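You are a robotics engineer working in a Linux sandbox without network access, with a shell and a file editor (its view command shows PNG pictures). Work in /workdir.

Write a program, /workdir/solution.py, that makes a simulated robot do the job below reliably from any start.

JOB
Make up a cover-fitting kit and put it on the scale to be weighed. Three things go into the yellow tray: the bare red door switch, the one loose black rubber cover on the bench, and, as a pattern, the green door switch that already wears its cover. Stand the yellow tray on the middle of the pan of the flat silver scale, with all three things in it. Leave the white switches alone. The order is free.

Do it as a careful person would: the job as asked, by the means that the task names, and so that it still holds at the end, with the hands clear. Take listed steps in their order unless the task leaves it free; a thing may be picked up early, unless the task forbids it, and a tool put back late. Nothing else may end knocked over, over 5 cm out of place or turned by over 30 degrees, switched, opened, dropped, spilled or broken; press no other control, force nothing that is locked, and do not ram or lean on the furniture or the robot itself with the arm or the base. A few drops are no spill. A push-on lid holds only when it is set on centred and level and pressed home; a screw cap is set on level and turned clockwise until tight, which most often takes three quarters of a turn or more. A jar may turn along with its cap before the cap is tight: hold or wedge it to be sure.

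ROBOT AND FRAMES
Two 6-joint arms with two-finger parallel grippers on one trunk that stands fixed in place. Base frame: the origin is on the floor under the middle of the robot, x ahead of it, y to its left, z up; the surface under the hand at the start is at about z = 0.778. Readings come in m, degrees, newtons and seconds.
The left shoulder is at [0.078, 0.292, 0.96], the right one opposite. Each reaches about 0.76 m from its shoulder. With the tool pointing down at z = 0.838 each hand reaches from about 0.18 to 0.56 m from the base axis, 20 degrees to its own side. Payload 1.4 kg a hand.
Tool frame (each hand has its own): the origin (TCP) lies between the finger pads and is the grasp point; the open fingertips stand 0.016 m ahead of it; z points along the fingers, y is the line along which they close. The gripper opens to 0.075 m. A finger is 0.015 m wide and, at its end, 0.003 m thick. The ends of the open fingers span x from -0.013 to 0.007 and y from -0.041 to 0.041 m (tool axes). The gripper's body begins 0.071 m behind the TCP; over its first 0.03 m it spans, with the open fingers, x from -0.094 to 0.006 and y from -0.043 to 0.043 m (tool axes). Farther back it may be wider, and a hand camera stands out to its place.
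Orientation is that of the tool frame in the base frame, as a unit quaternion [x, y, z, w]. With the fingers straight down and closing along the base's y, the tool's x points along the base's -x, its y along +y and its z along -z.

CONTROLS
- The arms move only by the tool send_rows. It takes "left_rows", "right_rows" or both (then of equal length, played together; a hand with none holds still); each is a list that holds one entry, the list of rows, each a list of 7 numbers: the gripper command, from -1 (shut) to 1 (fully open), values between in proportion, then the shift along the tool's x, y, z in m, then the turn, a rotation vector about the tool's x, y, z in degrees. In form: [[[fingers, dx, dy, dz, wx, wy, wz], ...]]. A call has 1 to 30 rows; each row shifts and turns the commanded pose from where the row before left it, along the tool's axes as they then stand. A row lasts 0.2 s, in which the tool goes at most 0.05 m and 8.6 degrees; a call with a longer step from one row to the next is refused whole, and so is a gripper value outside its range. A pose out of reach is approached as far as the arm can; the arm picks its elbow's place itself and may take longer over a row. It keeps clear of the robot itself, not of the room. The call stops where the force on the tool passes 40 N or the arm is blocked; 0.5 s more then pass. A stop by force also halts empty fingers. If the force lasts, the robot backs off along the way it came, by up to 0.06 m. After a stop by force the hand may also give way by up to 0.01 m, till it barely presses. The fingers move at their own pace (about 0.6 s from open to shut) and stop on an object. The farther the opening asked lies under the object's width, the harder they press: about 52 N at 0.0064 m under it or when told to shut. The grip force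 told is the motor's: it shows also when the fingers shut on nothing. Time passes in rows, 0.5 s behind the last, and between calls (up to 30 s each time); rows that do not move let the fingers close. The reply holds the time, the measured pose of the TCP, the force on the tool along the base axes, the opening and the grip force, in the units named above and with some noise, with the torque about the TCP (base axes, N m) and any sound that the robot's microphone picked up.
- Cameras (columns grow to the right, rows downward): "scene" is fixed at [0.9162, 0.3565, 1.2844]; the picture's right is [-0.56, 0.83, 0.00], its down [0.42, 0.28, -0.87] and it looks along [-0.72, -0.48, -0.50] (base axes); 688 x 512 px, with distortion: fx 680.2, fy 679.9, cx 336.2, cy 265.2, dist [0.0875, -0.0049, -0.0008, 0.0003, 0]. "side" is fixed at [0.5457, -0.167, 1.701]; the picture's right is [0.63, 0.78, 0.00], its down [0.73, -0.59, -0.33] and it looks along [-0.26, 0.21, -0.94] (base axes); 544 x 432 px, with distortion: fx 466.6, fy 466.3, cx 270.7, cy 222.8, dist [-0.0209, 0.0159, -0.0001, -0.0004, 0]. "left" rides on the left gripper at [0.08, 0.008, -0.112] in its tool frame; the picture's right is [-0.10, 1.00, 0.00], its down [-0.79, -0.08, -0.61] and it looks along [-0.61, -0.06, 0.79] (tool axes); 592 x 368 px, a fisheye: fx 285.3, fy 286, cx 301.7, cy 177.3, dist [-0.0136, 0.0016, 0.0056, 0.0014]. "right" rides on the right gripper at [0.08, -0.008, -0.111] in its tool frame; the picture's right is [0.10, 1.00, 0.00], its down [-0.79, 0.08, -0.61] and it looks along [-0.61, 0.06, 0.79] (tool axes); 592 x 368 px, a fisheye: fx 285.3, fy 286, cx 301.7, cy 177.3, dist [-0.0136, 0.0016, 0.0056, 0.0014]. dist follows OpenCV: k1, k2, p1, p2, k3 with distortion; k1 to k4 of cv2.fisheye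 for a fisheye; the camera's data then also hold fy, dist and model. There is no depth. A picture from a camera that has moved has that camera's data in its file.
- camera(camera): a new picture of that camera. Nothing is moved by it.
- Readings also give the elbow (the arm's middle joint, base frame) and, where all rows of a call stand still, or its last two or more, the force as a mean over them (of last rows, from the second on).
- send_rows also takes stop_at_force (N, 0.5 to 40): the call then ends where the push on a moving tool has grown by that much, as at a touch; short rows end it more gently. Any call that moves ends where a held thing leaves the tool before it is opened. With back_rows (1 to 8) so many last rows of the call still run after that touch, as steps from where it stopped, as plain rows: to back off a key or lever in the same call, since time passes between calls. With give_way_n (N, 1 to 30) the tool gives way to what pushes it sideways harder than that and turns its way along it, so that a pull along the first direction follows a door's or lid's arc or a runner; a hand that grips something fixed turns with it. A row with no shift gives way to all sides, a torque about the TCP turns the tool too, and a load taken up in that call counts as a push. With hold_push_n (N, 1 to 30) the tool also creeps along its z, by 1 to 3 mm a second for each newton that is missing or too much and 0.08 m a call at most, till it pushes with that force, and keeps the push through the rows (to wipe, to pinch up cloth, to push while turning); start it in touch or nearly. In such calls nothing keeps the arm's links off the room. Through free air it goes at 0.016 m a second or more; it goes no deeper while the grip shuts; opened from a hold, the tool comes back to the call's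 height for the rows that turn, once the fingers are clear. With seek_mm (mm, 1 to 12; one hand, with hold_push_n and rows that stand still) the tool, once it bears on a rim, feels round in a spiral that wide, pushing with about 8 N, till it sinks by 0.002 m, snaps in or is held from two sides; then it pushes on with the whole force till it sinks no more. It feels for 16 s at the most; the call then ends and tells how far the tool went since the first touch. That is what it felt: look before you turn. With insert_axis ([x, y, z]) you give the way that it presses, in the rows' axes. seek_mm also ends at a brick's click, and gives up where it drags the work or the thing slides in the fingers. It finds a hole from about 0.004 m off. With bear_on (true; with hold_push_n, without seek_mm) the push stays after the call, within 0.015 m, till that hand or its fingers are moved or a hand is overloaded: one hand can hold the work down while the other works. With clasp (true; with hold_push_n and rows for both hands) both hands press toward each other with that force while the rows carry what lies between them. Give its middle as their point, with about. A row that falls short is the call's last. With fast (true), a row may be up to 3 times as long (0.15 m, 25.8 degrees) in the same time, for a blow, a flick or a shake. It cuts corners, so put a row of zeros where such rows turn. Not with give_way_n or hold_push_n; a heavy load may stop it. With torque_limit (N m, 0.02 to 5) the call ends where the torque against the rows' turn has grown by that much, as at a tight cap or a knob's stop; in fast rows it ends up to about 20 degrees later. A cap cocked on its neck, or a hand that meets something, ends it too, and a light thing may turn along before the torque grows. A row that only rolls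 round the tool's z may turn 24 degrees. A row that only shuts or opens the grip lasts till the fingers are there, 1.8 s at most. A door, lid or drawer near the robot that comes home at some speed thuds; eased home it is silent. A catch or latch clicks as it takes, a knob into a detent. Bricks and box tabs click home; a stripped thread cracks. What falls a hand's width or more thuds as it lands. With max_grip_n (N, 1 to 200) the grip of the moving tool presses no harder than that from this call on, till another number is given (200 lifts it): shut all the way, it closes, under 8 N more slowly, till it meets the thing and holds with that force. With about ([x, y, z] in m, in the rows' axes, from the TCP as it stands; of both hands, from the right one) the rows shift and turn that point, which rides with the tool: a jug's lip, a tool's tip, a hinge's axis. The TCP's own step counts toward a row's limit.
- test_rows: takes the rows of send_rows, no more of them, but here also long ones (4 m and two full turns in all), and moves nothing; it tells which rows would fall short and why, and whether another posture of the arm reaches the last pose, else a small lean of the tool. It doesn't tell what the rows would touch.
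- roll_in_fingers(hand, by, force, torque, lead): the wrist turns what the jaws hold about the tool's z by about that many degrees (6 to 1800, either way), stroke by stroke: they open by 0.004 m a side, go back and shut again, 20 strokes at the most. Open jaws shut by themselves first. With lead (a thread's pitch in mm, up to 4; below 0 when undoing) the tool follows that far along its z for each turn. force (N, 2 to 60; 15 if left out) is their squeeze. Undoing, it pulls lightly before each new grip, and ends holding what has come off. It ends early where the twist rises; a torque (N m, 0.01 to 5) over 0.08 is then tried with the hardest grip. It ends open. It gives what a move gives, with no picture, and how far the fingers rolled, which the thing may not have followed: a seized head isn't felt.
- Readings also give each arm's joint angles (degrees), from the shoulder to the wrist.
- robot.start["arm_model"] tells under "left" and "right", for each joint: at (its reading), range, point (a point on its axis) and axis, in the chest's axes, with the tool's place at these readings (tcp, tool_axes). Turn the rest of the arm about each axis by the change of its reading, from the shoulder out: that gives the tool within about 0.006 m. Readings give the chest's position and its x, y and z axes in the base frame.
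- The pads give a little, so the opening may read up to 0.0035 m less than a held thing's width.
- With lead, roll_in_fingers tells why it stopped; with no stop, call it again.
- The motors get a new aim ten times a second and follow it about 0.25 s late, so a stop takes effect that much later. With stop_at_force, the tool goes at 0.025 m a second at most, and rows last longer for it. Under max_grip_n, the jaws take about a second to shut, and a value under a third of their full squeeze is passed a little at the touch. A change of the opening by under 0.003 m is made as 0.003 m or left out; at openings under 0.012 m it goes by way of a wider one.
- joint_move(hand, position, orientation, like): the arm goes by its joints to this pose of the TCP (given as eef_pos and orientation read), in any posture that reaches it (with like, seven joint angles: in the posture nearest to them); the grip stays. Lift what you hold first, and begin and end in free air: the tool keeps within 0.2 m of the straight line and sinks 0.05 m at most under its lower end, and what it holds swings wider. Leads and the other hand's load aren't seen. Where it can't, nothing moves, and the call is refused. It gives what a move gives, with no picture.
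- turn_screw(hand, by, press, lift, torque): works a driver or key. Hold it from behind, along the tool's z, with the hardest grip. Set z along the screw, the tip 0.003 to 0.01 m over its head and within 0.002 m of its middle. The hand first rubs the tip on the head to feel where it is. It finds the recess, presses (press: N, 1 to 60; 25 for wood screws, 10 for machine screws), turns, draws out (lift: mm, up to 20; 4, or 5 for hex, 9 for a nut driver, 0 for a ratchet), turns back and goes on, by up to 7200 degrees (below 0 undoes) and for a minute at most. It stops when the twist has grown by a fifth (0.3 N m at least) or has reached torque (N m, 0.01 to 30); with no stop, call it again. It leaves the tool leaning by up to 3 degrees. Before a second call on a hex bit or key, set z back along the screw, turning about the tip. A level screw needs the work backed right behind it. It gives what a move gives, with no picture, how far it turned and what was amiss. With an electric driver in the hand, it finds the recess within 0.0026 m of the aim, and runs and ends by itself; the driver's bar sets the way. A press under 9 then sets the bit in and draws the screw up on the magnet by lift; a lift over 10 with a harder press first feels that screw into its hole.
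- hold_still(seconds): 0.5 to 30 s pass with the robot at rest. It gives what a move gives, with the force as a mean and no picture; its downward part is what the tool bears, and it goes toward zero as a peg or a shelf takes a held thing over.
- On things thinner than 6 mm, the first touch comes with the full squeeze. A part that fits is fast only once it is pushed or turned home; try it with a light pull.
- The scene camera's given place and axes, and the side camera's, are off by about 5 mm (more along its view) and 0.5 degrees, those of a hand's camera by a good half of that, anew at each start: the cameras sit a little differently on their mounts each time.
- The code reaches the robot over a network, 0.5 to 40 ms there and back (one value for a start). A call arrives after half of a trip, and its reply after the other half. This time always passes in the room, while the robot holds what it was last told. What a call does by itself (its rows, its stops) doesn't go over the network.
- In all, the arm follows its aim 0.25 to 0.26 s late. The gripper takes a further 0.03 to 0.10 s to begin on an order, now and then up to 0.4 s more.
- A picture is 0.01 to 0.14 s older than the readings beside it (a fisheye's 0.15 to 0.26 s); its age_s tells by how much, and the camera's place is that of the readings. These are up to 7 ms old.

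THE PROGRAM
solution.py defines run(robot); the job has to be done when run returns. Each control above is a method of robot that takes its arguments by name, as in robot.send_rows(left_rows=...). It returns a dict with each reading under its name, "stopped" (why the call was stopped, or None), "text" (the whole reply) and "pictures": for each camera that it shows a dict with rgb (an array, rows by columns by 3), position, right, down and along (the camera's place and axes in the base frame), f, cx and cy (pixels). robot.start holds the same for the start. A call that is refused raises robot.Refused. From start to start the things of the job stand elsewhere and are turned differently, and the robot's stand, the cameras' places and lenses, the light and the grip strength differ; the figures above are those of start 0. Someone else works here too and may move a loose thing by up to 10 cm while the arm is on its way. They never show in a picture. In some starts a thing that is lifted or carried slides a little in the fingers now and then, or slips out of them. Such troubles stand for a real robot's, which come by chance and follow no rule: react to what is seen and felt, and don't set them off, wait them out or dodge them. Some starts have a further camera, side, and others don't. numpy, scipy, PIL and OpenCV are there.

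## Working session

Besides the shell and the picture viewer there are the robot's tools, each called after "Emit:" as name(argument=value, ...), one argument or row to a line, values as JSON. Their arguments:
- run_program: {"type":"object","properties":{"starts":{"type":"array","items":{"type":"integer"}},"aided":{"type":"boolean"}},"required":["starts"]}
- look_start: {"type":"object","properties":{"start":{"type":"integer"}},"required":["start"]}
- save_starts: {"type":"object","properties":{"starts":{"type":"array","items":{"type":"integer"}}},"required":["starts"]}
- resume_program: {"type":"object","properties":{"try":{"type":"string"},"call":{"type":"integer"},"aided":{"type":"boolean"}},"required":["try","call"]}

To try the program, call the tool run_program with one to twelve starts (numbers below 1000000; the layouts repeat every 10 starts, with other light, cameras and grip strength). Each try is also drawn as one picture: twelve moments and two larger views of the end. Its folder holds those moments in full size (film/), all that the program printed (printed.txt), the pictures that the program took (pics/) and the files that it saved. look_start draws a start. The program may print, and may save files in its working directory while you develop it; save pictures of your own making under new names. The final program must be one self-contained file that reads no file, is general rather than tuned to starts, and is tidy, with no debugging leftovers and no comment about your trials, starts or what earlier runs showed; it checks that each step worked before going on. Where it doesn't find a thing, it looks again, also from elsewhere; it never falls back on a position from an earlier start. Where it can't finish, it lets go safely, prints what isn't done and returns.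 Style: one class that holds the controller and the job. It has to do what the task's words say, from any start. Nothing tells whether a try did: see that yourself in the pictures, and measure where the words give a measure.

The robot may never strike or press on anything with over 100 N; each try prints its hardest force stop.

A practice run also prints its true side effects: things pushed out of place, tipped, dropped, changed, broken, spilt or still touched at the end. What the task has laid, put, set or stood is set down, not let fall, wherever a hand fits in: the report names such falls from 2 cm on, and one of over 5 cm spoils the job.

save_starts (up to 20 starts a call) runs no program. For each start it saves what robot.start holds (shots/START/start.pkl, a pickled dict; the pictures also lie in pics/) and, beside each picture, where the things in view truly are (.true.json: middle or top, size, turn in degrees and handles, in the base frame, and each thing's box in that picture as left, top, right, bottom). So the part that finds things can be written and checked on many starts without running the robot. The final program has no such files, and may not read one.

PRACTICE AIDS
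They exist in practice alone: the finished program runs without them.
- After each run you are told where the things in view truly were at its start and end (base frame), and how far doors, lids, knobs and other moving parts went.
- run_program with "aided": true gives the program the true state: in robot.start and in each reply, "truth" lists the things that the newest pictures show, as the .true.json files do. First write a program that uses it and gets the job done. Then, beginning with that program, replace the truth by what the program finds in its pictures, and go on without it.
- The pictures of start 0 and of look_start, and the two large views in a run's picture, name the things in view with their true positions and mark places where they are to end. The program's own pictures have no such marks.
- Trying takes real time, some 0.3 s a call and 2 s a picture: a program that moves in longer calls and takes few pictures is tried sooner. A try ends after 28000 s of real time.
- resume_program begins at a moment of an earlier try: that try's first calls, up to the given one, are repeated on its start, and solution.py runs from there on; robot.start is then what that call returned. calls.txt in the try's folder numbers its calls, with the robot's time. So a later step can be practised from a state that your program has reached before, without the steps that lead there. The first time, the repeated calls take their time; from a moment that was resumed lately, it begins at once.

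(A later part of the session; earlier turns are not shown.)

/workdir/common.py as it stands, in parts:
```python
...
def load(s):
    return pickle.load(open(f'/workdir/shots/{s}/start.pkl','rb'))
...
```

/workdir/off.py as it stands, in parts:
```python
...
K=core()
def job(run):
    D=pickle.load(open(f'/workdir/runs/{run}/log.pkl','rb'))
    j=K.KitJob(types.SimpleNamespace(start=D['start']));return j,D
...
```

```bash
cd /workdir; cat src/c_see.py; cat off.py t1.py
```

```text
    # ------------------------------------------------------------------------ looking

    def photo(self, hand):
        picture = self.robot.camera(camera=hand)["pictures"][hand]
        view = SimpleNamespace(hand=hand, picture=picture, angles=self.joints(hand),
                               read=self.read_pose(hand), opening=self.reading[f"{hand}_opening"])
        return self.develop(view)

    def develop(self, view):
        """Works out where a picture was taken from and which colours it shows."""
        arm = self.arms[view.hand]
        view.camera = self.true_pose(view.hand, view.angles, view.read, arm.offsets) @ arm.mount
        view.clear = clear_pixels(view.picture, arm.mount, view.opening, 3)
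        view.colours = colour_maps(view.picture["rgb"], arm.white)
        view.tray_rays = tray_edge_rays(view)
        return view

    def look_at(self, hand, xy, yaw, distance, tilt=-15, sideways=0):
        """A picture of a spot on the bench, as steeply from above as the arm can manage from the
        given tilt on; None if there is no such place."""
        options = np.array(list(product(np.arange(tilt, 45, 4), (1, 0.9, 0.8, 0.7))))
        rotations = tool_rotation(yaw, options[:, 0], sideways)
        sight = np.array([-0.39, 0, 0.92])   # passes the fingers, high in the picture
        back = self.arms[hand].mount[:3, 3] + distance * options[:, 1:] * sight
        poses = make_pose(np.r_[xy, self.bench] - np.einsum("nij,nj->ni", rotations, back), rotations)
        lowest = transform(poses, hand_points(FULL_OPENING))[..., 2].min(1)
        usable = self.inverse(hand, poses)[1] & (lowest > self.bench + 0.09) & (poses[:, 0, 3] > 0.21)
        if not usable.any():
            return None
        self.use(hand)
        self.rise(hand)
        cost = options[:, 0] + 60 * (1 - options[:, 1])
        self.go(hand, poses[np.argmin(np.where(usable, cost, np.inf))], 0.03, straight=False, stride=0.04)
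        return self.photo(hand)

    def tour(self, hand, stops):
        """Pictures from stops: (x and y from the middle, yaw, distance, tilt, sideways tilt), as
        for the left hand."""
        side = SIDES[hand]
        views = [self.look_at(hand, MIDDLE + (x, side * y), side * yaw, distance, tilt, side * sideways)
                 for x, y, yaw, distance, tilt, sideways in stops]
        return [view for view in views if view]

    # ------------------------------------------------------------------------ calibration

    def finger_marks(self, hand, views):
        """The fingertips and the fingers' outer corners: tool points, their pixels, and which
        pixel coordinates tell something."""
        picture, mount = views[0].picture, self.arms[hand].mount
        backlit = np.percentile([view.picture["rgb"].max(2) for view in views], 75, axis=0)
        backlit = np.pad(backlit, 60, mode="edge").astype(np.uint8)
        points, pixels, told = [], [], []
        for side, is_tip in product((-1, 1), (True, False)):
            y, z = (0.0025, 0.016) if is_tip else (0.026, -0.062)
            point = np.array([FINGER_FRONT, side * (views[0].opening / 2 + y), z])
            pixel, centre = project(picture, mount, np.array([point, point * [1, 0, 1]]))
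            outward = (0, -1) if is_tip else (np.sign(pixel[0] - centre[0]), 0)
            left, top = np.round(pixel).astype(int) - 30
            window = cv2.resize(backlit[top + 60:top + 120, left + 60:left + 120], None, fx=4, fy=4)
            dark = cv2.threshold(window, 0, 1, cv2.THRESH_BINARY_INV | cv2.THRESH_OTSU)[1]
            _, labels, stats, _ = cv2.connectedComponentsWithStats(dark)
            finger = np.argwhere(labels == 1 + np.argmax(stats[1:, cv2.CC_STAT_AREA]))[:, ::-1]
            end = finger[finger @ outward >= (finger @ outward).max() - 3].mean(0)
            points.append(point)
            pixels.append((end + 0.5) / 4 - 0.5 + (left, top))
            told.append((True, is_tip))
        return np.array(points), np.array(pixels), np.array(told)

    def match_features(self, views):
        """Rays to the same spots of the room in pairs of views: both indices and both rays."""
        sift, matcher, found, matches = cv2.SIFT_create(contrastThreshold=0.02), cv2.BFMatcher(), [], []
        for view in views:
            mask = clear_pixels(view.picture, self.arms[view.hand].mount, view.opening, 14)
            keys, descriptors = sift.detectAndCompute(
                cv2.cvtColor(view.picture["rgb"], cv2.COLOR_RGB2GRAY), np.uint8(mask))
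            pixels = np.array([key.pt for key in keys]).reshape(-1, 2) - 0.25
            found.append((pixel_rays(view.picture, pixels), descriptors))
        for (i, (rays_a, a)), (j, (rays_b, b)) in combinations(enumerate(found), 2):
            if min(len(rays_a), len(rays_b)) < 2:
                continue
            back = [m.trainIdx for m in matcher.match(b, a)]
            pairs = [m for m, second in matcher.knnMatch(a, b, k=2)
                     if m.distance < 0.75 * second.distance and back[m.trainIdx] == m.queryIdx]
            matches += [(i, j, rays_a[m.queryIdx], rays_b[m.trainIdx])
                        for m in sorted(pairs, key=lambda m: m.distance)[:50]]
        return [np.array(column) for column in zip(*matches)]

    def bench_white(self, views):
        """The colour of the pale bench top in one camera."""
        grid = area_grid()[::4, ::4] + (0, 0, self.bench)
        colours = np.vstack([
            sample(view.picture["rgb"], pixels)[sample(view.clear, pixels) > 0.99].astype(float)
            for view in views for pixels in [project(view.picture, view.camera, grid)]])
        pale = colours[np.ptp(colours, axis=1) < 0.25 * colours.max(1)]
        level = pale.sum(1)
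        return np.median(pale[(level >= np.percentile(level, 45)) & (level <= np.percentile(level, 85))], 0)

    def calibrate(self, views):
        """Finds the joints' offsets, the cameras' mounts and the bench's height with which all
        views agree about the room, the fingers and the tray. Tells whether they do."""
        own = {hand: [k for k, view in enumerate(views) if view.hand == hand] for hand in SIDES}
        angles, reads = np.array([v.angles for v in views]), np.array([v.read for v in views])
        mounts = {hand: self.arms[hand].mount for hand in SIDES}
        marks = {hand: self.finger_marks(hand, [views[k] for k in own[hand]]) for hand in SIDES}
        first, second, rays_a, rays_b = self.match_features(views)

        def unpack(x):
            cameras, arms = np.empty_like(reads), {}
            for hand, part in zip(SIDES, x[:24].reshape(2, 12)):
                arms[hand] = part[:6], mounts[hand] @ make_pose(part[9:], turn(part[6:9]))
                cameras[own[hand]] = (self.true_pose(hand, angles[own[hand]], reads[own[hand]], part[:6])
                                      @ arms[hand][1])
            return cameras, arms

        def misfits(x, owners, rays):
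            cameras, arms = unpack(x)
            a = np.einsum("nij,nj->ni", cameras[first, :3, :3], rays_a)
            b = np.einsum("nij,nj->ni", cameras[second, :3, :3], rays_b)
            base = cameras[first, :3, 3] - cameras[second, :3, 3]
            normal_a, normal_b = np.cross(base, a), np.cross(base, b)
            room = 1000 * (normal_a * b).sum(1) / np.sqrt((normal_a ** 2 + normal_b ** 2).sum(1) + 1e-8)
            fingers = [(project(views[own[hand][0]].picture, arms[hand][1], points) - pixels)[told]
                       for hand, (points, pixels, told) in marks.items()]
            tray = tray_misfit(upright(*x[24:]), cameras[owners, :3, 3],
                               np.einsum("nij,nj->ni", cameras[owners, :3, :3], rays))
            return np.concatenate([room, 2 * np.concatenate(fingers), tray])

        def solve(start, tray_sigma, scales, seen):
            owners = np.array([k for k in seen for _ in views[k].tray_rays], int)
            rays = np.vstack([np.zeros((0, 3))] + [views[k].tray_rays for k in seen])
            weights = np.r_[np.full(len(first), 1.0 * len(views) / len(first)), np.full(12, 0.5),
                            np.full(len(owners), 0.006)]
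            sigma = np.r_[np.tile([0.025] * 3 + [0.07] * 3 + [0.004] * 6, 2), tray_sigma]
            x = robust_fit(lambda x: misfits(x, owners, rays), start, sigma, scales, weights)
            for hand, (offsets, mount) in unpack(x)[1].items():
                self.arms[hand].offsets, self.arms[hand].mount = offsets, mount
                self.arms[hand].white = self.bench_white([views[k] for k in own[hand]])
            for view in views:
                self.develop(view)
            return x, np.mean(np.abs(misfits(x, owners, rays)[:len(first)]) < 8)

        x, agreeing = solve(np.zeros(28), np.ones(4), (100, 60, 30, 15, 8, 5, 4, 4), [])
        tray = self.fit_tray(views)
        if tray is not None:
            if abs(tray[2, 3] - self.bench) > 0.012 and lean(tray) < 3:
                self.bench = tray[2, 3]
            seen = [k for k, view in enumerate(views) if self.tray_share(tray, [view], 30) > 0.6]
            start = np.r_[x[:24], tray[:2, 3], self.bench + 0.001, heading(tray)]
            if lean(tray) < 3:
                x, agreeing = solve(start, (0.02, 0.02, 0.0005, 0.1), (20, 10, 6, 4, 4, 4), seen)
        return agreeing > 0.5

    # ------------------------------------------------------------------------ finding things

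    @staticmethod
    def tray_rays(views):
        return (np.vstack([np.tile(v.camera[:3, 3], (len(v.tray_rays), 1)) for v in views]),
                np.vstack([v.tray_rays @ v.camera[:3, :3].T for v in views]))

    def tray_share(self, tray, views, limit=12):
        """The share of the outline seen in these views that a tray at this pose accounts for."""
        origins, rays = self.tray_rays(views)
        return np.mean(np.abs(tray_misfit(tray, origins, rays)) < limit) if len(rays) > 20 else 0.0

    def fit_tray(self, views, guess=None):
        """The tray's pose from its outline, or None."""
        origins, rays = self.tray_rays(views)
        if len(rays) < 30:
            return None
        every = slice(None, None, 1 + len(rays) // 500)
        origins, rays = origins[every], rays[every]

        def refine(start, sigma, scales):
            def moved(x):
                return make_pose(start[:3, 3] + x[:3], turn(x[3:]) @ start[:3, :3])
            return moved(robust_fit(lambda x: tray_misfit(moved(x), origins, rays), np.zeros(6), sigma,
                                    scales, min(0.02, 3 / len(rays))))

        starts = [] if guess is None else [guess]
        if guess is None:
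            hits = origins + rays * ((self.bench + 0.03 - origins[:, 2]) / rays[:, 2])[:, None]
            x, y = np.percentile(hits[:, :2], (5, 95), axis=0).mean(0)
            starts = [refine(upright(x, y, self.bench + z, yaw), (0.1, 0.1, 1e-3, 1e-3, 1e-3, 1),
                             (200, 100, 50, 25, 15, 10))
                      for yaw, z in product(np.radians([0, 45, 90, 135]), (0, SCALE.height))]
        tray = max(starts, key=lambda pose: self.tray_share(pose, views))
        tray = refine(tray, (0.05, 0.05, 0.02, 0.08, 0.08, 0.3), (60, 30, 15, 10, 6, 5, 5, 5))
        return tray if self.tray_share(tray, views) > 0.45 else None

    def visible(self, view, points):
        """Pixels of a grid of points, and how far neither the hand nor the tray hides each."""
        pixels = project(view.picture, view.camera, points)
        clear = sample(view.clear, pixels)
        if self.tray is not None:
            near = footprint_distance(points, self.tray, TRAY) < 0.12
            rays = points[near] - view.camera[:3, 3]
            low = np.clip(points[near][:, 2].mean() - self.tray[2, 3], 0.012, 0.03) if near.any() else 0
            distances = wall_distances(self.tray, view.camera[:3, 3],
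                                       rays / np.linalg.norm(rays, axis=-1, keepdims=True), low)[0]
            clear[near] *= (distances.min(-1) > 0.002) | (distances.max(-1) < -0.004)
        return pixels, clear

    def find_scale(self, views):
        """The scale's pose from the edges of its top, x away from its button, or None."""
        grid = area_grid() + (0, 0, self.bench + SCALE.height)
        edges, cover, shade = np.zeros(grid.shape[:2] + (2,), np.float32), np.zeros(grid.shape[:2], np.float32), 0
        for view in views:
            pixels, clear = self.visible(view, grid)
            clear *= sample(view.colours["yellow"], pixels) < 0.1
            clear = cv2.erode(clear, np.ones((3, 3)))
            top = cv2.GaussianBlur(np.log(sample(view.picture["rgb"], pixels) + np.float32(20)), (0, 0), 0.7)
            along_x, along_y = np.gradient(top, axis=(0, 1))
            doubled = np.stack([(along_x ** 2 - along_y ** 2).sum(-1), 2 * (along_x * along_y).sum(-1)], -1)
            edges += doubled * (clear / (np.hypot(doubled[..., 0], doubled[..., 1]) + 0.006))[..., None]
            cover += clear
            light = top.mean(-1)
            shade = shade + clear * (cv2.blur(light, (17, 17)) - cv2.blur(light, (5, 5)))
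        seen = np.minimum(cover, 1)
        edges, shade = edges / np.maximum(cover, 1)[..., None], shade / np.maximum(cover, 1)
        layers, middle = np.dstack([edges, seen]), grid[0, 0, :2]

        def cells(x, y, yaw, points):
            return ((points @ turn([0, 0, yaw])[:2, :2].T + (x, y) - middle) / CELL)[..., ::-1]

        def across(values, yaw):
            return values[..., 0] * np.cos(2 * yaw) + values[..., 1] * np.sin(2 * yaw)

        def merit(strengths, shares):
            """All four sides have to show; a side that is mostly hidden counts as a faint one."""
            return np.prod((np.maximum(strengths, 0) + 0.03) / (np.asarray(shares) + 0.12), 0) ** 0.25

        straight = np.linspace(-1, 1, 40)[:, None] * (SCALE.half - SCALE.corner)
        sides = np.array([straight * (0, 1) + (sign * SCALE.half[0], 0) for sign in (-1, 1)]
                         + [straight * (1, 0) + (0, sign * SCALE.half[1]) for sign in (-1, 1)])

        def cost(x):
            values = sample(layers, cells(*x, sides)).mean(1)
            return -merit(across(values, x[2]) * (1, 1, -1, -1), values[:, 2])

        wide, guesses = cv2.GaussianBlur(layers, (0, 0), 1.0), []
        square = np.stack(np.meshgrid(*[np.arange(-0.45, 0.45, 2 * CELL)] * 2, indexing="ij"), -1)
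        steps, lengths = np.round(SCALE.half / (2 * CELL)).astype(int), np.int32((SCALE.half - SCALE.corner) / CELL)
        for yaw in np.radians(np.arange(0, 180, 3)):
            turned = sample(wide, cells(*MIDDLE, yaw, square))
            ends, flanks = cv2.blur(turned, (lengths[1], 1)), cv2.blur(turned, (1, lengths[0]))
            values = np.array([np.roll(ends, steps[0], 0), np.roll(ends, -steps[0], 0),
                               np.roll(flanks, steps[1], 1), np.roll(flanks, -steps[1], 1)])
            merits = merit(across(values, yaw) * np.reshape([1, 1, -1, -1], (4, 1, 1)), values[..., 2])
            best = np.unravel_index(np.argmax(merits), merits.shape)
            guesses.append((merits[best], *(MIDDLE + turn([0, 0, yaw])[:2, :2] @ square[best]), yaw))
        fits = [minimize(cost, x, method="Nelder-Mead", options={
            "initial_simplex": np.vstack([x, x + np.diag([0.003, 0.003, 0.03])]), "xatol": 2e-4, "fatol": 1e-3})
            for x in np.array(sorted(guesses)[-5:])[:, 1:]]
        best = min(fits, key=lambda fit: fit.fun)
        x, y, yaw = best.x
        button = sample(np.float32(shade), cells(x, y, yaw, np.array([[SCALE.button, -SCALE.button]])))[0]
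        if -best.fun < 0.3 or button.max() < 0.1:
            return None
        return upright(x, y, self.bench, yaw + np.pi * np.argmax(button))

    def support(self, points):
        """Height of what a small thing at each of these places lies on."""
        heights = np.full(points.shape[:-1], self.bench)
        if self.scale is not None:
            heights[footprint_distance(points, self.scale, SCALE) < 0] += SCALE.height
        if self.tray is not None:
            heights[footprint_distance(points, self.tray, TRAY) < 0] = self.tray[2, 3] + TRAY.floor
        return heights

    def blobs(self, views, colour):
        """Places where the views agree on a patch of this colour, of about a small thing's size."""
        grid = area_grid()
        grid[..., 2] = self.support(grid) + 0.008
        votes = cover = 0
        for view in views:
            pixels, clear = self.visible(view, grid)
            votes, cover = votes + clear * sample(view.colours[colour], pixels), cover + clear
        mask = np.uint8(votes > np.maximum(0.55 * cover, 0.7))
        mask = cv2.morphologyEx(mask, cv2.MORPH_OPEN, np.ones((3, 3)))
        places = []
        for contour in cv2.findContours(mask, cv2.RETR_LIST, cv2.CHAIN_APPROX_NONE)[0]:
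            if 60e-6 < cv2.contourArea(contour) * CELL ** 2 < 4500e-6:
                cells = np.argwhere(cv2.fillPoly(np.zeros_like(mask), [contour], 1) & mask)
                centres = [cells.mean(0)]
                if np.ptp(cells @ np.linalg.svd(cells - centres[0], False)[2][0]) * CELL > 0.056 \
                        or len(cells) * CELL ** 2 > 1400e-6:   # may be two things side by side
                    centres += list(cv2.kmeans(np.float32(cells), 2, None, (cv2.TERM_CRITERIA_MAX_ITER, 20, 0),
                                               3, cv2.KMEANS_PP_CENTERS)[2])
                places += [grid[tuple(np.round(centre).astype(int))] for centre in centres]
        return places

    def close_up(self, view, place, colours):
        """A square cut from a view, as if the camera had been aimed at the place."""
        size, pitch = 112, 0.0008
        origin = view.camera[:3, 3]
        distance = np.linalg.norm(place - origin)
        along = (place - origin) / distance
        right = np.cross(along, view.camera[:3, 1])
        right /= np.linalg.norm(right)
        axes = np.array([right, np.cross(along, right), along])
        offsets = (np.indices((size, size))[::-1].transpose(1, 2, 0) - (size - 1) / 2) * pitch
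        pixels, clear = self.visible(view, place + offsets @ axes[:2])
        inner = slice(size // 4, -size // 4)
        return SimpleNamespace(origin=origin, axes=axes, focal=distance / pitch, size=size, clear=clear,
                               worth=clear[inner, inner].mean() ** 4 * -along[2] / distance,
                               colours={c: sample(view.colours[c], pixels) for c in colours})

    @staticmethod
    def draw(cut, parts, pose):
        """For each colour, where the parts of a thing at this pose show in a close-up."""
        colours = list(cut.colours)
        labels = np.zeros((cut.size, cut.size), np.uint8)
        rotation, shift = cut.axes @ pose[:3, :3], cut.axes @ (pose[:3, 3] - cut.origin)
        for colour, points in parts if rotation[:, 2] @ shift < 0 else parts[::-1]:
            local = points @ rotation.T + shift
            pixels = np.int32(16 * (cut.focal * local[:, :2] / local[:, 2:] + (cut.size - 1) / 2))
            cv2.fillConvexPoly(labels, cv2.convexHull(pixels), colours.index(colour) + 1 if colour else 0, shift=4)
        return {colour: (labels == k + 1).astype(np.float32) for k, colour in enumerate(colours)}

    def fit_thing(self, model, views, place):
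        """The resting pose near a place that best explains the views, and how well (0 to 1)."""
        colours = sorted({colour for colour, _ in model.parts if colour})
        cuts = sorted((self.close_up(view, place, colours) for view in views), key=lambda cut: -cut.worth)
        cuts = [cut for cut in cuts[:4] if cut.worth > 0.25 * cuts[0].worth]
        if not cuts:
            return None, 0.0
        floor = float(self.support(place))
        for cut in cuts:
            cut.gains = {c: cut.clear * (2 * cut.colours[c] - 1) for c in colours}

        def resting(rest, x):
            rotation = turn([0, 0, x[2]]) @ rest
            position = np.r_[x[:2] - (rotation @ model.centre)[:2], floor - (model.points @ rotation[2]).min()]
            return make_pose(position, rotation)

        def rough(rest, yaw):
            pose = resting(rest, np.r_[place[:2], yaw])
            return sum(sum(cv2.matchTemplate(cut.gains[c], drawn[10:-10, 10:-10], cv2.TM_CCORR)
                           for c, drawn in self.draw(cut, model.parts, pose).items()).max() for cut in cuts)

        def cost(x, rest):
            pose = resting(rest, x)
            return -sum(np.vdot(cut.gains[c], drawn) for cut in cuts
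                        for c, drawn in self.draw(cut, model.parts, pose).items())

        guesses = sorted(product(model.rests, np.radians(np.arange(0, 360, 15))), key=lambda g: -rough(*g))
        fits = []
        for rest, yaw in guesses[:5]:
            x = np.r_[place[:2], yaw]
            fit = minimize(cost, x, args=(rest,), method="Nelder-Mead", options={
                "initial_simplex": np.vstack([x, x + np.diag([0.004, 0.004, 0.15])]), "maxfev": 70})
            fits.append((fit.fun, resting(rest, fit.x)))
        pose = min(fits, key=lambda fit: fit[0])[1]
        both, either, shown = np.zeros(len(colours)), np.zeros(len(colours)), np.zeros(2)
        for cut in cuts:
            masks = self.draw(cut, model.parts, pose)
            around = cv2.dilate(sum(masks.values()), np.ones((11, 11))) * cut.clear
            shown += [(sum(masks.values()) * cut.clear).sum(), sum(masks.values()).sum()]
            for k, colour in enumerate(colours):
                both[k] += (np.minimum(masks[colour], cut.colours[colour]) * around).sum()
                either[k] += (np.maximum(masks[colour], cut.colours[colour]) * around).sum()
        main = colours.index(model.colour)
        match = min(both.sum() / (either.sum() + 1), both[main] / (either[main] + 1) + 0.1)
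        return pose, match * min(1, 1.6 * shown[0] / (shown[1] + 1))

    def is_worn(self, views, cover):
        """Whether a cover at this pose sits on a switch, green or white."""
        on_switch = cover @ make_pose((0, 0, -0.017))
        if lean(cover) < 45:
            return False
        inside, around = np.zeros(3), np.zeros(3)
        for view in views:
            cut = self.close_up(view, on_switch[:3, 3], ("green", "pale", "black"))
            masks = self.draw(cut, MODELS["green switch"].parts, on_switch)
            outside = 1 - cv2.dilate(masks["green"] + masks["black"], np.ones((9, 9)))
            for total, mask in ((inside, masks["green"] * cut.clear), (around, outside * cut.clear)):
                total += [(mask * cut.colours["green"]).sum(), (mask * cut.colours["pale"]).sum(), mask.sum()]
        return (inside[:2] / (inside[2] + 1) - around[:2] / (around[2] + 1)).max() > 0.3

    def find(self, name, views, near=None):
        """The pose of a small thing in these views, anywhere or near a pose; None if it isn't seen."""
        model, found = MODELS[name], []
        for place in self.blobs(views, model.colour):
            if near is not None and np.hypot(*(place[:2] - near[:2, 3])) > 0.035:
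                continue
            pose, match = self.fit_thing(model, views, place)
            if match > 0.5 and name == "rubber cover":
                match -= self.is_worn(views, pose) + 0.1 * (lean(pose) > 45)
            found.append((match, pose))
        match, pose = max(found, key=lambda fit: fit[0], default=(0, None))
        return pose if match > 0.55 else None
import sys,time,pickle,types,os
import numpy as np,cv2
np.set_printoptions(precision=3,suppress=True,linewidth=200)
def core():
    src=''.join(open('/workdir/src/'+f).read() for f in sorted(os.listdir('/workdir/src')) if f[0] in 'abcd' and f.endswith('.py'))
    m=types.ModuleType('core');open('/workdir/v/core.py','w').write(src);exec(compile(src,'/workdir/v/core.py','exec'),m.__dict__);return m
K=core()
def job(run):
    D=pickle.load(open(f'/workdir/runs/{run}/log.pkl','rb'))
    j=K.KitJob(types.SimpleNamespace(start=D['start']));return j,D
def view(j,l):
    j.reading=l['last'];h=l['cam']
    v=types.SimpleNamespace(hand=h,picture=l['pic'],angles=j.joints(h),read=j.read_pose(h),opening=l['last'][h+'_opening'],truth=l.get('truth'),tag=l.get('tag'))
    return j.develop(v)
NAMES={'green switch':'green master switch','red switch':'red master switch','rubber cover':'new rubber cover'}
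def tr(v,name):
    for t in v.truth or []:
        if t['name']==name: return t
from off import *
for s in map(int,sys.argv[1:]):
    j,D=job(f'003_start{s}')
    L=[l for l in D['log'] if l['cam'] in K.SIDES]
    V=[view(j,l) for l in L[:8]+L[26:34]]
    t=time.time();ok=j.calibrate(V);print('==',s,ok,round(time.time()-t,1),j.bench)
    for h in K.SIDES:
        a=j.arms[h];j.reading=D['start'];m0=j.make_arm(h).mount
        print(h,np.degrees(a.offsets).round(1),((a.mount-m0)[:3,3]*1e3).round(1),a.white)
        x,dq,PS=pickle.load(open(f'v/fit{s}{h}.pkl','rb'))
        E=[]
        for l,(R,c) in zip([l for l in L if l['cam']==h],PS):
            v=view(j,l);E.append(np.r_[(v.camera[:3,3]-c)*1e3,np.degrees(K.turn_vector(v.camera[:3,:3]@R.T))])
        print('   vs ref mean',np.mean(E,0).round(1),'std',np.std(E,0).round(1))
    t=time.time();j.tray=j.fit_tray(V[-4:]);print('tray',j.tray[:3,3],np.degrees(K.heading(j.tray)).round(1),K.lean(j.tray).round(1),j.tray_share(j.tray,V[-4:]),tr(V[-1],'yellow rework tray'),round(time.time()-t,1))
    t=time.time();j.scale=j.find_scale(V);print('scale',j.scale if j.scale is None else (j.scale[:3,3],np.degrees(K.heading(j.scale))),round(time.time()-t,1))
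    T={t['name']:t for t in D['start']['truth']}
    for n,m in K.MODELS.items():
        for pl in j.blobs(V,m.colour):
            t=time.time();p,q=j.fit_thing(m,V,pl)
            if p is not None:print('  ',n,pl,p[:3,3],np.degrees(K.heading(p)).round(0),K.lean(p).round(0),round(q,2),j.is_worn(V,p) if n=='rubber cover' else '',round(time.time()-t,1))
        print(n,len(m.rests),'true',T[NAMES[n]]['centre'],T[NAMES[n]]['yaw'])
```

```bash
cd /workdir; cat cal6.py; cat solution.py; cat common.py; ls runs/003_start8 runs/003_start8/pics | head -30
```

```text
from cal3 import *
import e1
arm,V,M=pickle.load(open(f'v/prep8left.pkl','rb'));x,dq,PS=pickle.load(open(f'v/fit8left.pkl','rb'))
ims=[]
for i,v in enumerate(V):
    r=np.concatenate([epi(*PS[a],*PS[b],ra,rb) for a,b,ra,rb in M if i in(a,b)])
    t=tray_res(PS[i][1],v['yc']@PS[i][0].T,*tp(v),[.085,.06,.0115,.0022,.041])
    print(i,len(r),np.median(np.abs(r)).round(2),(np.abs(r)<1).mean().round(2),len(t),np.median(np.abs(t)).round(2),np.degrees(dq[i]).round(1),np.degrees(v['q']).round(0))
    p=dict(v['p']);p['right'],p['down'],p['along']=PS[i][0].T;p['position']=PS[i][1]
    ims.append(e1.overlay(p,v['truth']))
sheet(ims[:6],3,'v/a.png')
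import numpy as np
from scipy.spatial.transform import Rotation as Rot
class Arm:
    def __init__(s, m, chest):
        s.idx=[0,1,3,4,5,6]
        s.at=np.radians(np.array(m['at'])[s.idx]); s.rng=np.radians(np.array(m['range'])[s.idx])
        s.pt=np.array(m['point'])[s.idx]+chest; ax=np.array(m['axis'])[s.idx]; s.ax=ax/np.linalg.norm(ax,axis=1)[:,None]
        s.tcp=np.array(m['tcp'])+chest
        s.R=Rot.from_matrix(np.array(m['tool_axes']).T).as_matrix()
    def fk(s,q,jac=False):
        R=np.eye(3);t=np.zeros(3);A=[];P=[]
        for i in range(6):
            A.append(R@s.ax[i]);P.append(R@s.pt[i]+t)
            Ri=Rot.from_rotvec(s.ax[i]*(q[i]-s.at[i])).as_matrix()
            t=t+R@(s.pt[i]-Ri@s.pt[i]);R=R@Ri
        p=R@s.tcp+t;Rt=R@s.R
        if not jac: return p,Rt
        A=np.array(A);P=np.array(P)
        return p,Rt,np.vstack([np.cross(A,p-P).T,A.T]),P
    def ik(s,p,R,q=None,margin=0.03):
        q=s.at.copy() if q is None else q.copy()
        for _ in range(100):
            pp,RR,J,_=s.fk(q,True)
            e=np.r_[p-pp,0.2*Rot.from_matrix(R@RR.T).as_rotvec()]
            if np.linalg.norm(e)<1e-4: break
            J[3:]*=0.2
            dq=J.T@np.linalg.solve(J@J.T+1e-4*np.eye(6),e)
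            q=np.clip(q+dq*min(1,0.3/np.abs(dq).max()),s.rng[:,0]+margin,s.rng[:,1]-margin)
        return q,np.linalg.norm(e)
import pickle, cv2
np.set_printoptions(precision=4,suppress=True,linewidth=200)
def orient(yaw,tilt=0,side=0):
    return Rot.from_euler('ZYX',[yaw,-tilt,side],degrees=True).as_matrix()@np.diag([-1.,1,-1])
class C:
    def __init__(s,robot):
        s.r=robot; s.last=robot.start; s.log=[]; s.grip={'left':1,'right':1}
        s.arm={h:Arm(robot.start['arm_model'][h],np.array(robot.start['chest position'])) for h in('left','right')}
    def pose(s,h):
        return np.array(s.last[h+'_eef_pos']),Rot.from_quat(s.last[h+'_orientation']).as_matrix()
    def q(s,h): return np.radians(np.array(s.last[h+'_joint angles'])[[0,1,3,4,5,6]])
    def ok(s,h,p,R):
        q=s.q(h);p0,R0=s.pose(h);w=Rot.from_matrix(R0.T@R).as_rotvec()
        for t in np.linspace(0,1,6)[1:]:
            q,e=s.arm[h].ik(p0+(p-p0)*t,R0@Rot.from_rotvec(w*t).as_matrix(),q,margin=0.02)
            if e>1e-3 or q[2]<np.radians(28): return False
        return True
    def move(s,h,p,R,step=0.03,hold=1,quiet=False,**kw):
        p=np.array(p,float)
        p0,R0=s.pose(h)
        w=Rot.from_matrix(R0.T@R).as_rotvec()
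        n=int(max(1,np.ceil(np.linalg.norm(p-p0)/step),np.ceil(np.degrees(np.linalg.norm(w))/7)))
        rows=[]
        for i in range(n):
            Ri=R0@Rot.from_rotvec(w*i/n).as_matrix()
            rows.append([s.grip[h],*(Ri.T@(p-p0)/n),*np.degrees(w/n)])
        rows+=[[s.grip[h],0,0,0,0,0,0]]*hold
        rows=[[float(x) for x in r] for r in rows]
        for i in range(0,len(rows),30):
            s.last=s.r.send_rows(**{h+'_rows':[rows[i:i+30]]},**kw)
        pm,Rm=s.pose(h)
        if not quiet: print(h,'t',s.last['time_s'],'cmd',p,'err mm',np.round((pm-p)*1e3,1),'deg',np.round(Rot.from_matrix(Rm@R.T).as_rotvec(degrees=True),1),'F',s.last[h+'_ft_force'],'open',s.last[h+'_opening'],s.last[h+'_grip_force'],s.last['stopped'])
    def snap(s,cam,tag=''):
        r=s.r.camera(camera=cam)
        s.log.append(dict(cam=cam,tag=tag,pic=r['pictures'][cam],truth=r.get('truth'),last={k:v for k,v in s.last.items() if k!='pictures'}))
        return r
    def save(s):
        pickle.dump(dict(start=s.r.start,log=s.log),open('log.pkl','wb'))
def run(robot):
    c=C(robot)
    rng=np.random.default_rng(1)
    T={t['name']:t for t in robot.start['truth']}
    tray=np.array(T['yellow rework tray']['centre'])
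    c.move('right',(0.25,-0.33,1.0),orient(0,0))
    for h,sg in(('left',1),('right',-1)):
        n=0
        while n<26:
            yaw=rng.uniform(-70,70)-sg*15;tilt=rng.uniform(-15,30);side=rng.uniform(-20,20)
            R=orient(yaw,tilt,side)
            aim=tray+np.array([rng.uniform(-.06,.06),rng.uniform(-.14,.04),0])
            d=np.array([-rng.uniform(0.15,0.6),0,1.]);d/=np.linalg.norm(d)
            cam=aim-R@d*rng.uniform(0.2,0.38)
            p=cam-R@np.array([0.08,0,-0.112])
            if p[2]<0.875 or cam[2]<0.92 or p[0]<0.22 or p[1]*sg<-0.14 or p[0]>0.55 or not c.ok(h,p,R): continue
            c.move(h,p,R,hold=2);c.snap(h,'cal');n+=1
        c.move(h,(0.3,sg*0.1,0.98),orient(0,0))
        c.move(h,(0.25,sg*0.33,1.0),orient(0,0))
    c.snap('scene');c.snap('side')
    c.save()
import pickle, json, glob, numpy as np, cv2
def load(s):
    return pickle.load(open(f'/workdir/shots/{s}/start.pkl','rb'))
def truth(s):
    out={}
    for f in sorted(glob.glob(f'/workdir/shots/{s}/pics/*.true.json')):
        for t in json.load(open(f))['things']:
            p=t.get('centre',t.get('top'))
            out.setdefault((t['name'],tuple(p)),t)
    return list(out.values())
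from scipy.spatial.transform import Rotation as Rot
from scipy.optimize import least_squares
np.set_printoptions(precision=3,suppress=True,linewidth=200)
def proj(p,X,R=None,t=None):
    R=np.array([p['right'],p['down'],p['along']]).T if R is None else R
    t=np.array(p['position']) if t is None else t
    c=(np.asarray(X,float)-t)@R
    k=p['dist']
    if p['model']=='fisheye':
        r=np.hypot(c[...,0],c[...,1]);th=np.arctan2(r,c[...,2]);t2=th*th
        s=th*(1+t2*(k[0]+t2*(k[1]+t2*(k[2]+t2*k[3]))))/np.maximum(r,1e-9)
        x,y=c[...,0]*s,c[...,1]*s
    else:
        a,b=c[...,0]/c[...,2],c[...,1]/c[...,2];r2=a*a+b*b
        g=1+r2*(k[0]+r2*(k[1]+r2*k[4]))
        x=a*g+2*k[2]*a*b+k[3]*(r2+2*a*a);y=b*g+k[2]*(r2+2*b*b)+2*k[3]*a*b
    return np.stack([p['f']*x+p['cx'],p['fy']*y+p['cy']],-1)
def sheet(ims,cols,path,size=None):
    ims=[cv2.resize(i,size,interpolation=cv2.INTER_AREA) if size else i for i in ims]
    while len(ims)%cols: ims.append(np.zeros_like(ims[0]))
    cv2.imwrite(path,np.vstack([np.hstack(ims[i:i+cols]) for i in range(0,len(ims),cols)])[:,:,::-1])
runs/003_start8:
calls.txt
film
film.png
log.pkl
pics
printed.txt
solution.py

runs/003_start8/pics:
000_left.json
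000_left.png
000_right.json
000_right.png
000_scene.json
000_scene.png
000_side.json
000_side.png
003_left.json
003_left.png
006_left.json
006_left.png
008_left.json
008_left.png
011_left.json
011_left.png
013_left.json
013_left.png
016_left.json
016_left.png
```

View /workdir/start0/pics/000_scene.png

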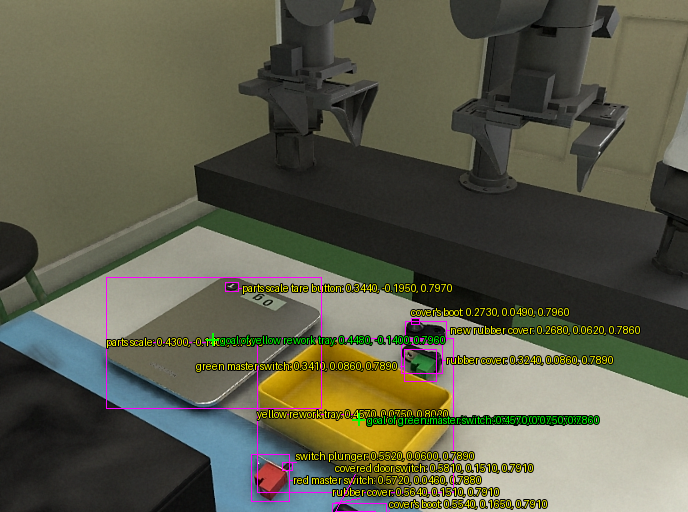

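```bash
cd /workdir; export OMP_NUM_THREADS=1; cat cal3.py | head -80; cat > t2.py <<'E'
from off import *
for s in map(int,sys.argv[1:]):
    j,D=job(f'003_start{s}')
    L=[l for l in D['log'] if l['cam'] in K.SIDES]
    print(s,[ (i,tuple(t['centre'])) for i,l in enumerate(L) for t in l['truth'] if t['name']=='yellow rework tray' and (i==0 or tuple(t['centre'])!=last) and (last:=tuple(t['centre']))])
    for h in K.SIDES:
        x,dq,PS=pickle.load(open(f'v/fit{s}{h}.pkl','rb'));print(h,np.degrees(x[:9]).round(1),(x[9:]*1e3).round(1))
E
python t2.py 0 2 3 8
```

```text
from cal2 import *
def gn(arm,V,M,sig_view,basis=None,sig_b=None,its=(10,10,5,5,3,3,2,1,1,1,.7,.7,.7,.7),fixshape=None):
    n=len(V);nb=0 if basis is None else basis[0].shape[1]
    N=6+6+5+nb+6*n;sh0=np.array([.085,.06,.011,.003,.045])
    sig=np.r_[[.03,.03,.03,.08,.08,.08],[.005]*3,[.003]*3,[.003 if fixshape is None else 1e-5]*5,sig_b if nb else [],np.tile(sig_view,n)]
    if fixshape is not None: sh0=np.array(fixshape)
    x=np.zeros(N);o=17+nb
    A=[]
    for i in range(n):
        a=np.zeros((12,N));a[:12,:12]=np.eye(12);a[:6,o+6*i:o+6*i+6]=np.eye(6)
        if nb:a[:6,17:o]=basis[i]
        A.append(a)
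    def dpose(P,k):
        e=np.eye(3)[k%3]*1e-5
        return (Rot.from_rotvec(e).as_matrix()@P[0],P[1]) if k<3 else (P[0],P[1]+e)
    for c in its:
        PS=[poses_model(arm,[v],a@x)[0] for v,a in zip(V,A)]
        G=[]
        for v,a,P in zip(V,A,PS):
            g=[]
            for k in range(12):
                Q=poses_model(arm,[v],a@x+1e-5*np.eye(12)[k])[0];g.append(np.r_[Rot.from_matrix(Q[0]@P[0].T).as_rotvec(),Q[1]-P[1]]/1e-5)
            G.append(np.array(g).T@a)
        PD=[[dpose(P,k) for k in range(6)] for P in PS]
        H=np.diag(1/sig**2);g=x/sig**2;ra=[];rb=[];shape=sh0+x[12:17]
        for i,j,a,b in M:
            r=epi(*PS[i],*PS[j],a,b);J=np.array([epi(*PD[i][k],*PS[j],a,b)-r for k in range(6)]+[epi(*PS[i],*PD[j][k],a,b)-r for k in range(6)]).T/1e-5
            w=0.3/(1+(r/c)**2)**2;B=np.vstack([G[i],G[j]]);H+=B.T@(J.T@(J*w[:,None]))@B;g+=B.T@(J.T@(w*r));ra.append(r)
        for i,v in enumerate(V):
            if not v['tray'] or not len(v['yc']): continue
            F=lambda R,cc,s=shape:tray_res(cc,v['yc']@R.T,*tp(v),s)
            r=F(*PS[i]);J=np.array([F(*PD[i][k])-r for k in range(6)]+[F(*PS[i],shape+1e-5*np.eye(5)[k])-r for k in range(5)]).T/1e-5
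            w=0.5/(1+(r/c)**2);B=np.vstack([G[i],np.eye(N)[12:17]]);H+=B.T@(J.T@(J*w[:,None]))@B;g+=B.T@(J.T@(w*r));rb.append(r)
        x-=np.linalg.solve(H,g)
    dq=np.array([(a@x)[:6] for a in A])
    return x,dq,PS,np.median(np.abs(np.concatenate(ra))),np.median(np.abs(np.concatenate(rb))),shape
if __name__=='__main__':
  for s in map(int,sys.argv[1:]):
    for h in('left','right'):
        arm,V,M=pickle.load(open(f'v/prep{s}{h}.pkl','rb'))
        M=[m for m in M if len(m[2])>20]
        x,dq,PS,a,b,shape=gn(arm,V,M,[.01,.01,.01,.02,.02,.02])
        print(s,h,'dq',np.degrees(dq.mean(0)).round(2),'std',np.degrees(dq.std(0)).round(2),'mount',np.degrees(x[6:9]).round(2),(x[9:12]*1e3).round(1),'shape',(shape*1e3).round(1),'med',a.round(2),b.round(2))
        pickle.dump((x,dq,PS),open(f'v/fit{s}{h}.pkl','wb'))
0 [(0, (0.457, 0.075, 0.802)), (15, (0.447, 0.13, 0.8))]
left [-0.3  0.6  0.2 -0.5 -0.1  2.1 -0.   0.   0.1] [-3.3 -1.8 -1.5  0.5  0.3  0.5 -0.1 -2.9 -2.2 -1.9 -0.2  1.6  0.7  0.1 -5.5  2.  -4.3  2.4 -4.9 -2.3  4.   0.5  2.2 -7.  -0.7  5.4 -4.2 -0.8 -4.4  4.3 -2.6 -0.4 -2.6  1.3  3.5 -2.7  2.7 -2.   1.9
 -0.2 -0.2  0.5 -1.2 -1.   4.7  0.7  0.4 -1.9  2.   3.2 -1.5 -1.2  1.3  0.4 -0.3 -0.7 -0.1 -2.2  0.3  0.6 -1.3 -2.5  2.3  0.9 -4.3 -2.  -0.4  5.9 -2.2  0.7 -4.4  4.4 -0.3 -0.8 -0.4  1.1 -3.9  0.9
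  0.5  5.2 -4.3  0.7 -0.7  0.8 -4.2 -2.8 -4.  -1.8 -1.2  2.5 -3.  -3.  -3.5  2.7 -2.1  2.8  0.8 -2.9  2.4 -3.3  2.3  1.1 -1.1  1.3 -1.   1.2  0.5 -0.3  2.7  0.4  4.8  1.  -1.2  1.3  2.3  4.2 -0.2
 -0.1  3.  -1.6  4.   0.7 -2.6  1.3  5.2 -5.5 -2.6 -1.6  3.7  0.2 -1.4  0.3  2.  -0.1  0.1  3.1  1.9 -3.3 -1.9 -3.4  3.6 -1.   3.2 -0.8  2.5  1.4  2.5 -2.8  0.4 -0.5 -0.8 -0.5 -0.6  1.   0.   2.7
  0.4 -0.6  4.4 -2.1  4.5 -1.5  4.5 -0.7]
right [-0.1 -0.4  1.5 -1.9 -0.7 -0.7  0.   0.1  0. ] [-0.5  1.4  5.1  0.3  0.  -0.6 -0.5 -4.1  2.7  1.4  0.8 -0.6  1.   4.3 -0.1 -0.2  1.5 -2.  -1.7 -1.5  0.4  2.5  3.8 -3.4  0.4  1.6 -2.   1.4 -1.1 -2.7  0.6 -4.   3.8  3.1 -1.5 -4.2  0.8  3.1 -6.4
  0.5 -4.6  2.2 -5.5 -7.3  1.7  0.4 -4.3  4.9 -1.5  4.  -6.5 -0.6  1.  -2.7 -0.6 -8.  -5.9 -2.4 -0.7  1.  -3.5 -2.4  3.1 -3.9  6.4 -1.9  0.9 -0.6  1.7  1.2 -3.6  3.2  2.   0.4  5.7 -1.8 -4.8  7.9
 -1.6  2.7  1.2 -2.9  5.1 -1.8  2.1 -0.8 -2.5 -3.1 12.6 -6.8  1.8  2.1  0.5 -3.6 -3.9  4.8 -1.8  0.6 -1.4 -6.2 -6.1  8.6 -0.6 -0.9  9.   0.3 -1.5  2.5  4.3  4.3 -1.   2.1 -4.4  2.3  3.   2.  -7.7
  1.1  5.8 -8.  -0.9 -7.1  2.9  2.8 -1.9  4.2 -2.8  5.9  2.2 -3.4  2.7  2.8  2.2  1.3 -3.9  2.  -1.7 -3.  -1.8 -2.   2.4 -4.5  7.6 -0.8  0.6 -2.7  1.5  5.1 -6.2  1.6  2.9  3.3 -2.9 -0.1  4.7 -7.6
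 -1.7 -1.6  1.3  7.9 -2.9 -2.3  0.5  2.3]
2 [(0, (0.49, 0.06, 0.8)), (8, (0.476, 0.086, 0.8))]
left [ 0.6  0.9 -0.1  0.3  0.8 -6.8  0.1  0.1  0.2] [  0.3  -3.2   3.6  -0.3  -0.3   0.5  -0.5  -4.3   2.4  -4.8   9.6  -4.8   2.2  -2.8   3.7   3.7   3.3 -12.6   1.5   2.3   0.5   3.3   2.9  -1.2   2.9  -0.2   3.3  -1.8   2.5  -1.6  -0.4   0.7  -5.8
   1.6  -0.4   0.2  -0.4  -5.8  -2.    1.3  -6.6  -0.1   1.4  -0.4  -5.    3.2   1.8  -4.7  -1.   -6.3  -1.2  -2.5   1.2   4.   -2.2   0.5  -4.3   1.9  -4.1   4.6  -0.9  -3.3   1.6   0.5  -0.5  -1.6
  -0.4   1.8  -0.6  -1.3  -5.3   6.1   0.8   2.   -7.4   7.3  -4.8   0.8   1.8  -8.6   4.6  -7.8   6.1   2.5  -1.3   3.4   0.7   0.3  -1.7   7.1  -0.4  -1.    1.1   1.   -4.9   5.1  -1.1   5.2   3.9
  -5.2  -3.4   3.2  -8.    4.3  -6.2   3.5  -0.9   0.6   0.1  -5.5   2.8  -2.1   2.2   1.2   4.   -0.8   0.6   5.4  -8.2   7.1  -0.4   1.4   3.2   2.    2.3  -5.5   2.5   0.3  -5.2   4.5  -4.1   1.1
  -1.1  -8.2   3.9  -5.    3.7   0.7   2.1   3.7  -5.5   0.7  -1.5   1.7  -0.8  -5.8   3.   -6.1   3.6  -3.9  -1.9   6.7   2.9   2.2  -0.3   0.8   1.6   2.9   5.9  -4.3   7.3 -10.3  -0.    6.1]
right [-0.7  2.1 -1.5  3.1  1.3 -1.7  0.1  0.  -0.1] [ -4.2   2.9  -0.9   0.2   0.6   0.4  -1.   -3.4   8.1  -4.    6.4   0.1   2.   12.3   3.3   2.1 -13.8   3.9  -2.6   5.6  -0.8   1.5   8.6  -3.9   1.6  -3.2  -3.9 -10.2  16.   -4.2  -4.6  -9.7  10.4
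   1.2 -12.4  13.1  10.4   4.8  -1.1  -2.7   9.   -5.6  -3.3  -4.6   0.9 -12.7  26.   -9.   -2.1   0.6  -7.1   2.5   2.   -7.6  -6.  -10.1  -4.2   8.4   8.4 -15.7  -0.   -3.6  10.7   3.2 -19.1  10.1
  -5.3  16.1  -5.3  -1.3   1.8   2.7   6.4  -0.4  -2.1   2.8  -8.4   2.   -3.8  -1.6  -2.7   2.9   2.   -7.    0.2   0.3  -3.7   1.7  14.6 -11.7   3.2  -4.2   3.2   2.8 -10.8   5.4   1.    3.6  -5.6
   0.3   5.9  -3.2   5.   -6.9  11.4   9.6 -16.5   9.3   2.3  10.4  -2.2  -0.4  -5.5   5.8   2.5  -0.2  -2.5   9.7  -2.7  -0.2   4.   -6.   -3.4   0.9  -8.4  -1.4  -4.6  -1.9   3.5   7.5 -13.5   6.8
  -1.2   6.2  -1.2 -12.1  21.1  -5.6  -0.3  -1.9   5.6   0.3  -7.3   7.7  -1.3   0.6   1.4   4.  -13.2   5.4  -0.1   1.7  -6.   -6.1   5.2   4.2  -0.1  -4.4  -7.8  -7.8   1.7   1.9  -2.   -5.3]
3 [(0, (0.46, 0.078, 0.802))]
left [ 0.4 -0.1  0.3 -1.5  0.  -0.2 -0.2  0.   0.1] [  1.9  -1.2   1.    0.4   0.3   0.9  -0.8  -4.8   1.   -1.6  -3.6   4.6   1.7  -1.6  -2.7   1.4   4.7  -4.7  -5.4   0.1   5.6  -6.3   0.    1.4   2.    5.4  -3.7  -1.2   4.4  -2.   -1.8  -1.4  -0.3
  -1.6  -4.8   6.9   0.6   0.1   4.7   1.9  -1.6  -1.6  -6.1   0.7   4.4  -1.1  -6.9   6.   -0.4   0.8  -0.2  -0.4  -2.1   0.7  -2.5   2.7   2.3  -1.6   4.   -1.2  -1.8  -2.1   4.2   0.7   2.2  -5.1
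  -0.7   5.1  -4.9   1.9  -0.1  -0.1   1.9  -3.2  -0.6   0.8   0.   -2.6   2.    6.3  -1.   -5.3   1.7   2.3  -1.6  -0.3  -2.6   0.2  -1.5   1.1  -2.   -2.3  -2.8   5.3  -3.    1.6  -2.1  -1.    2.7
   0.5  -4.    2.   -2.1   0.9  -2.6  -0.8  -0.4 -14.3  -1.1   0.4   0.4  -0.2   4.1   2.2   5.2  -4.3  -2.6   2.5   5.1  -4.5   3.2   0.9   0.4   0.5   0.3   0.5  -0.6   2.4  -0.8   0.    2.5   1.8
   3.5  -3.4  -0.5   2.5  -0.5   2.2  -0.6   0.8   2.2   1.6  -2.1   0.9   0.4  -0.4  -3.3  -1.2   5.   -2.6   4.7  -7.    0.   -0.5   0.3   1.2  -0.3   2.    1.4   1.8  -3.1   1.6   4.   -1.8]
right [-0.2  0.2  0.1 -1.3 -2.  -4.6  0.1  0.  -0.1] [ -1.8   4.4   2.1   0.2  -0.2   0.5  -1.   -4.3  -1.6  -0.9  -2.3   4.7  -1.9   2.6  -3.    3.6  -2.6  -0.9  -4.6  -1.7   2.4  -1.4   1.4   0.8   4.1   1.5   1.6   0.7   4.5  -4.    0.8  -3.8  -3.4
  -3.4   2.4  -0.8   1.   -0.9  -4.1   0.1  -7.    6.3  -7.1  -1.7   1.8   0.9   0.3  -1.9   3.8  -0.9  -3.9   1.5  -2.6  -0.1  -2.2  -1.3   1.8  -0.1   7.4  -5.6   3.   -1.1  -1.5   2.3  -5.5   2.3
  -0.8   0.6   1.4   0.1  -8.5   8.5  -6.   -0.1   1.9  -0.3   4.9  -5.3   1.3  -0.3  -2.   -0.    8.2  -6.6  -1.4  -0.2   2.1  -4.5   0.1   2.3   7.4   3.5  -0.6  -2.6  -8.8   7.8  -0.3   1.1   5.9
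  -3.4  -2.    7.5   1.8   4.1  -0.    0.9  -6.7   6.4  -0.5   2.2   0.3  -3.1  13.7 -10.4   5.2  -0.3  -2.1   5.3  -6.5   0.1  -6.7  -0.4   1.8   1.8   0.5  -0.3   3.2   0.9  -2.3   0.1  -0.8   0.1
  -2.7  -1.3   2.3  -1.7  10.8  -5.1   5.   -3.1  -1.    1.1  -6.1   3.1  -3.1  -0.7   1.7  -0.6   7.5  -6.7  -0.1  -0.4  -1.7   4.2  -6.   -0.4  -5.6  -2.8   1.8  -0.2   3.8  -3.1   4.3  -0.6]
8 [(0, (0.44, 0.06, 0.8)), (31, (0.43, 0.11, 0.8))]
left [-2.1  3.5 -3.1  5.1 -0.8 -0.2  0.2  0.2  0.1] [ -7.8  -0.5   1.6   1.7   0.9   0.2  -1.   -3.6   0.7   4.4   8.6  -0.2   0.5   4.7  -9.2   0.3 -14.2   0.8  -2.  -11.1  -3.8  15.5  16.4 -19.8  -4.5   0.1   6.1  -7.2  -9.2  -0.6   8.9   5.9 -13.2
   3.2  10.5   4.2  -3.2  -6.5  -2.1  -4.5  -3.6   3.    2.4  -7.   -1.9  -1.1   8.5   2.7   1.4  -1.  -11.9  -9.2  17.3   1.   -3.7  -7.2   8.6  -7.9   0.8  -5.   10.5   3.2  -4.3  -3.6  -8.4  -2.8
   2.5  -0.4  10.4  -5.5  -3.3   6.6   5.7  11.4  -4.8  -0.3  -8.    4.7  -1.9  -0.2 -15.7  11.6  15.1 -14.3 -11.6 -10.3  11.1   3.8  -4.  -11.1 -11.7  19.5   1.4  -7.4   5.    0.3   3.2  -0.5   8.7
  -3.8  -4.3  -3.5   7.2  13.8  -5.6   0.4  -6.8   1.7   6.4  -7.9  -2.6   1.2   3.    3.2  -0.9   0.1  -4.7  21.   14.1  24.    2.7  -4.2   9.4   1.1  -6.3   2.3   0.8  -3.3   0.5  -3.8  -3.   11.1
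  -0.1   1.5 -13.4   0.   -4.9  -8.2 -10.5 -10.5  15.8   2.8 -18.4   5.5  -0.2  10.2   2.6  -0.3  -2.6  -1.2  -2.6  -6.4   0.6  -2.1   2.2   3.7   4.4  -0.1  13.2  -1.8 -10.8  -2.5  -4.6   6. ]
right [ 0.6 -0.7  0.8 -1.7  0.9  3.1 -0.2  0.   0.1] [  3.9  -1.3   0.2  -0.3  -0.3   0.3  -0.6  -4.8  -4.4  -0.1   0.1   0.1  -2.6  -1.4   6.2   5.2  -4.   -0.4  -2.8   6.2   8.5  -1.4   0.6   2.    2.2   3.9  -1.2  -0.6  -3.    1.9   0.8  -1.5  -1.4
   2.4   7.2  -6.2  -1.1   1.1  -2.4  -3.6   1.1   2.8  -0.6  -4.6   1.    1.   -1.5  -5.5   5.3   4.3   2.3   4.5   4.5  -4.8  -3.    5.9  -4.8   0.2  -8.3   7.    0.1  -7.6   2.1   3.4  -9.    6.3
  -0.1   3.4  -9.7  -1.1   3.8  -4.3  -3.  -11.9  -5.2   0.5  -2.6   1.2  -4.5  -0.2   1.7  -1.3   1.7  -3.2   2.2  -1.2   3.3   5.9   2.2  -4.7   0.1   3.8  -3.4   0.9  -1.1   2.8  -0.6  -3.5   0.2
  -2.9   0.7  -8.4  -2.8  -0.    4.7   2.1 -10.3   9.4   3.4   4.7  -2.1   0.4   5.7  -5.    2.   -5.9  -6.3  -1.3  11.6  -7.7  -1.6  -2.    3.4  -1.8   6.5  -4.1   7.3   1.3  -1.5  -4.8  -7.9   8.4
  -1.4  -4.3   3.    4.2   3.2  -7.   -1.    7.7   0.9   0.8  10.4  -5.2   1.8   0.8  -2.5  -4.9  -9.3  10.9  -2.7  -2.1  10.4  -5.5  -2.5   8.1   5.    4.9  -1.4  -3.6   1.8   4.   -1.6   1.4]
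```

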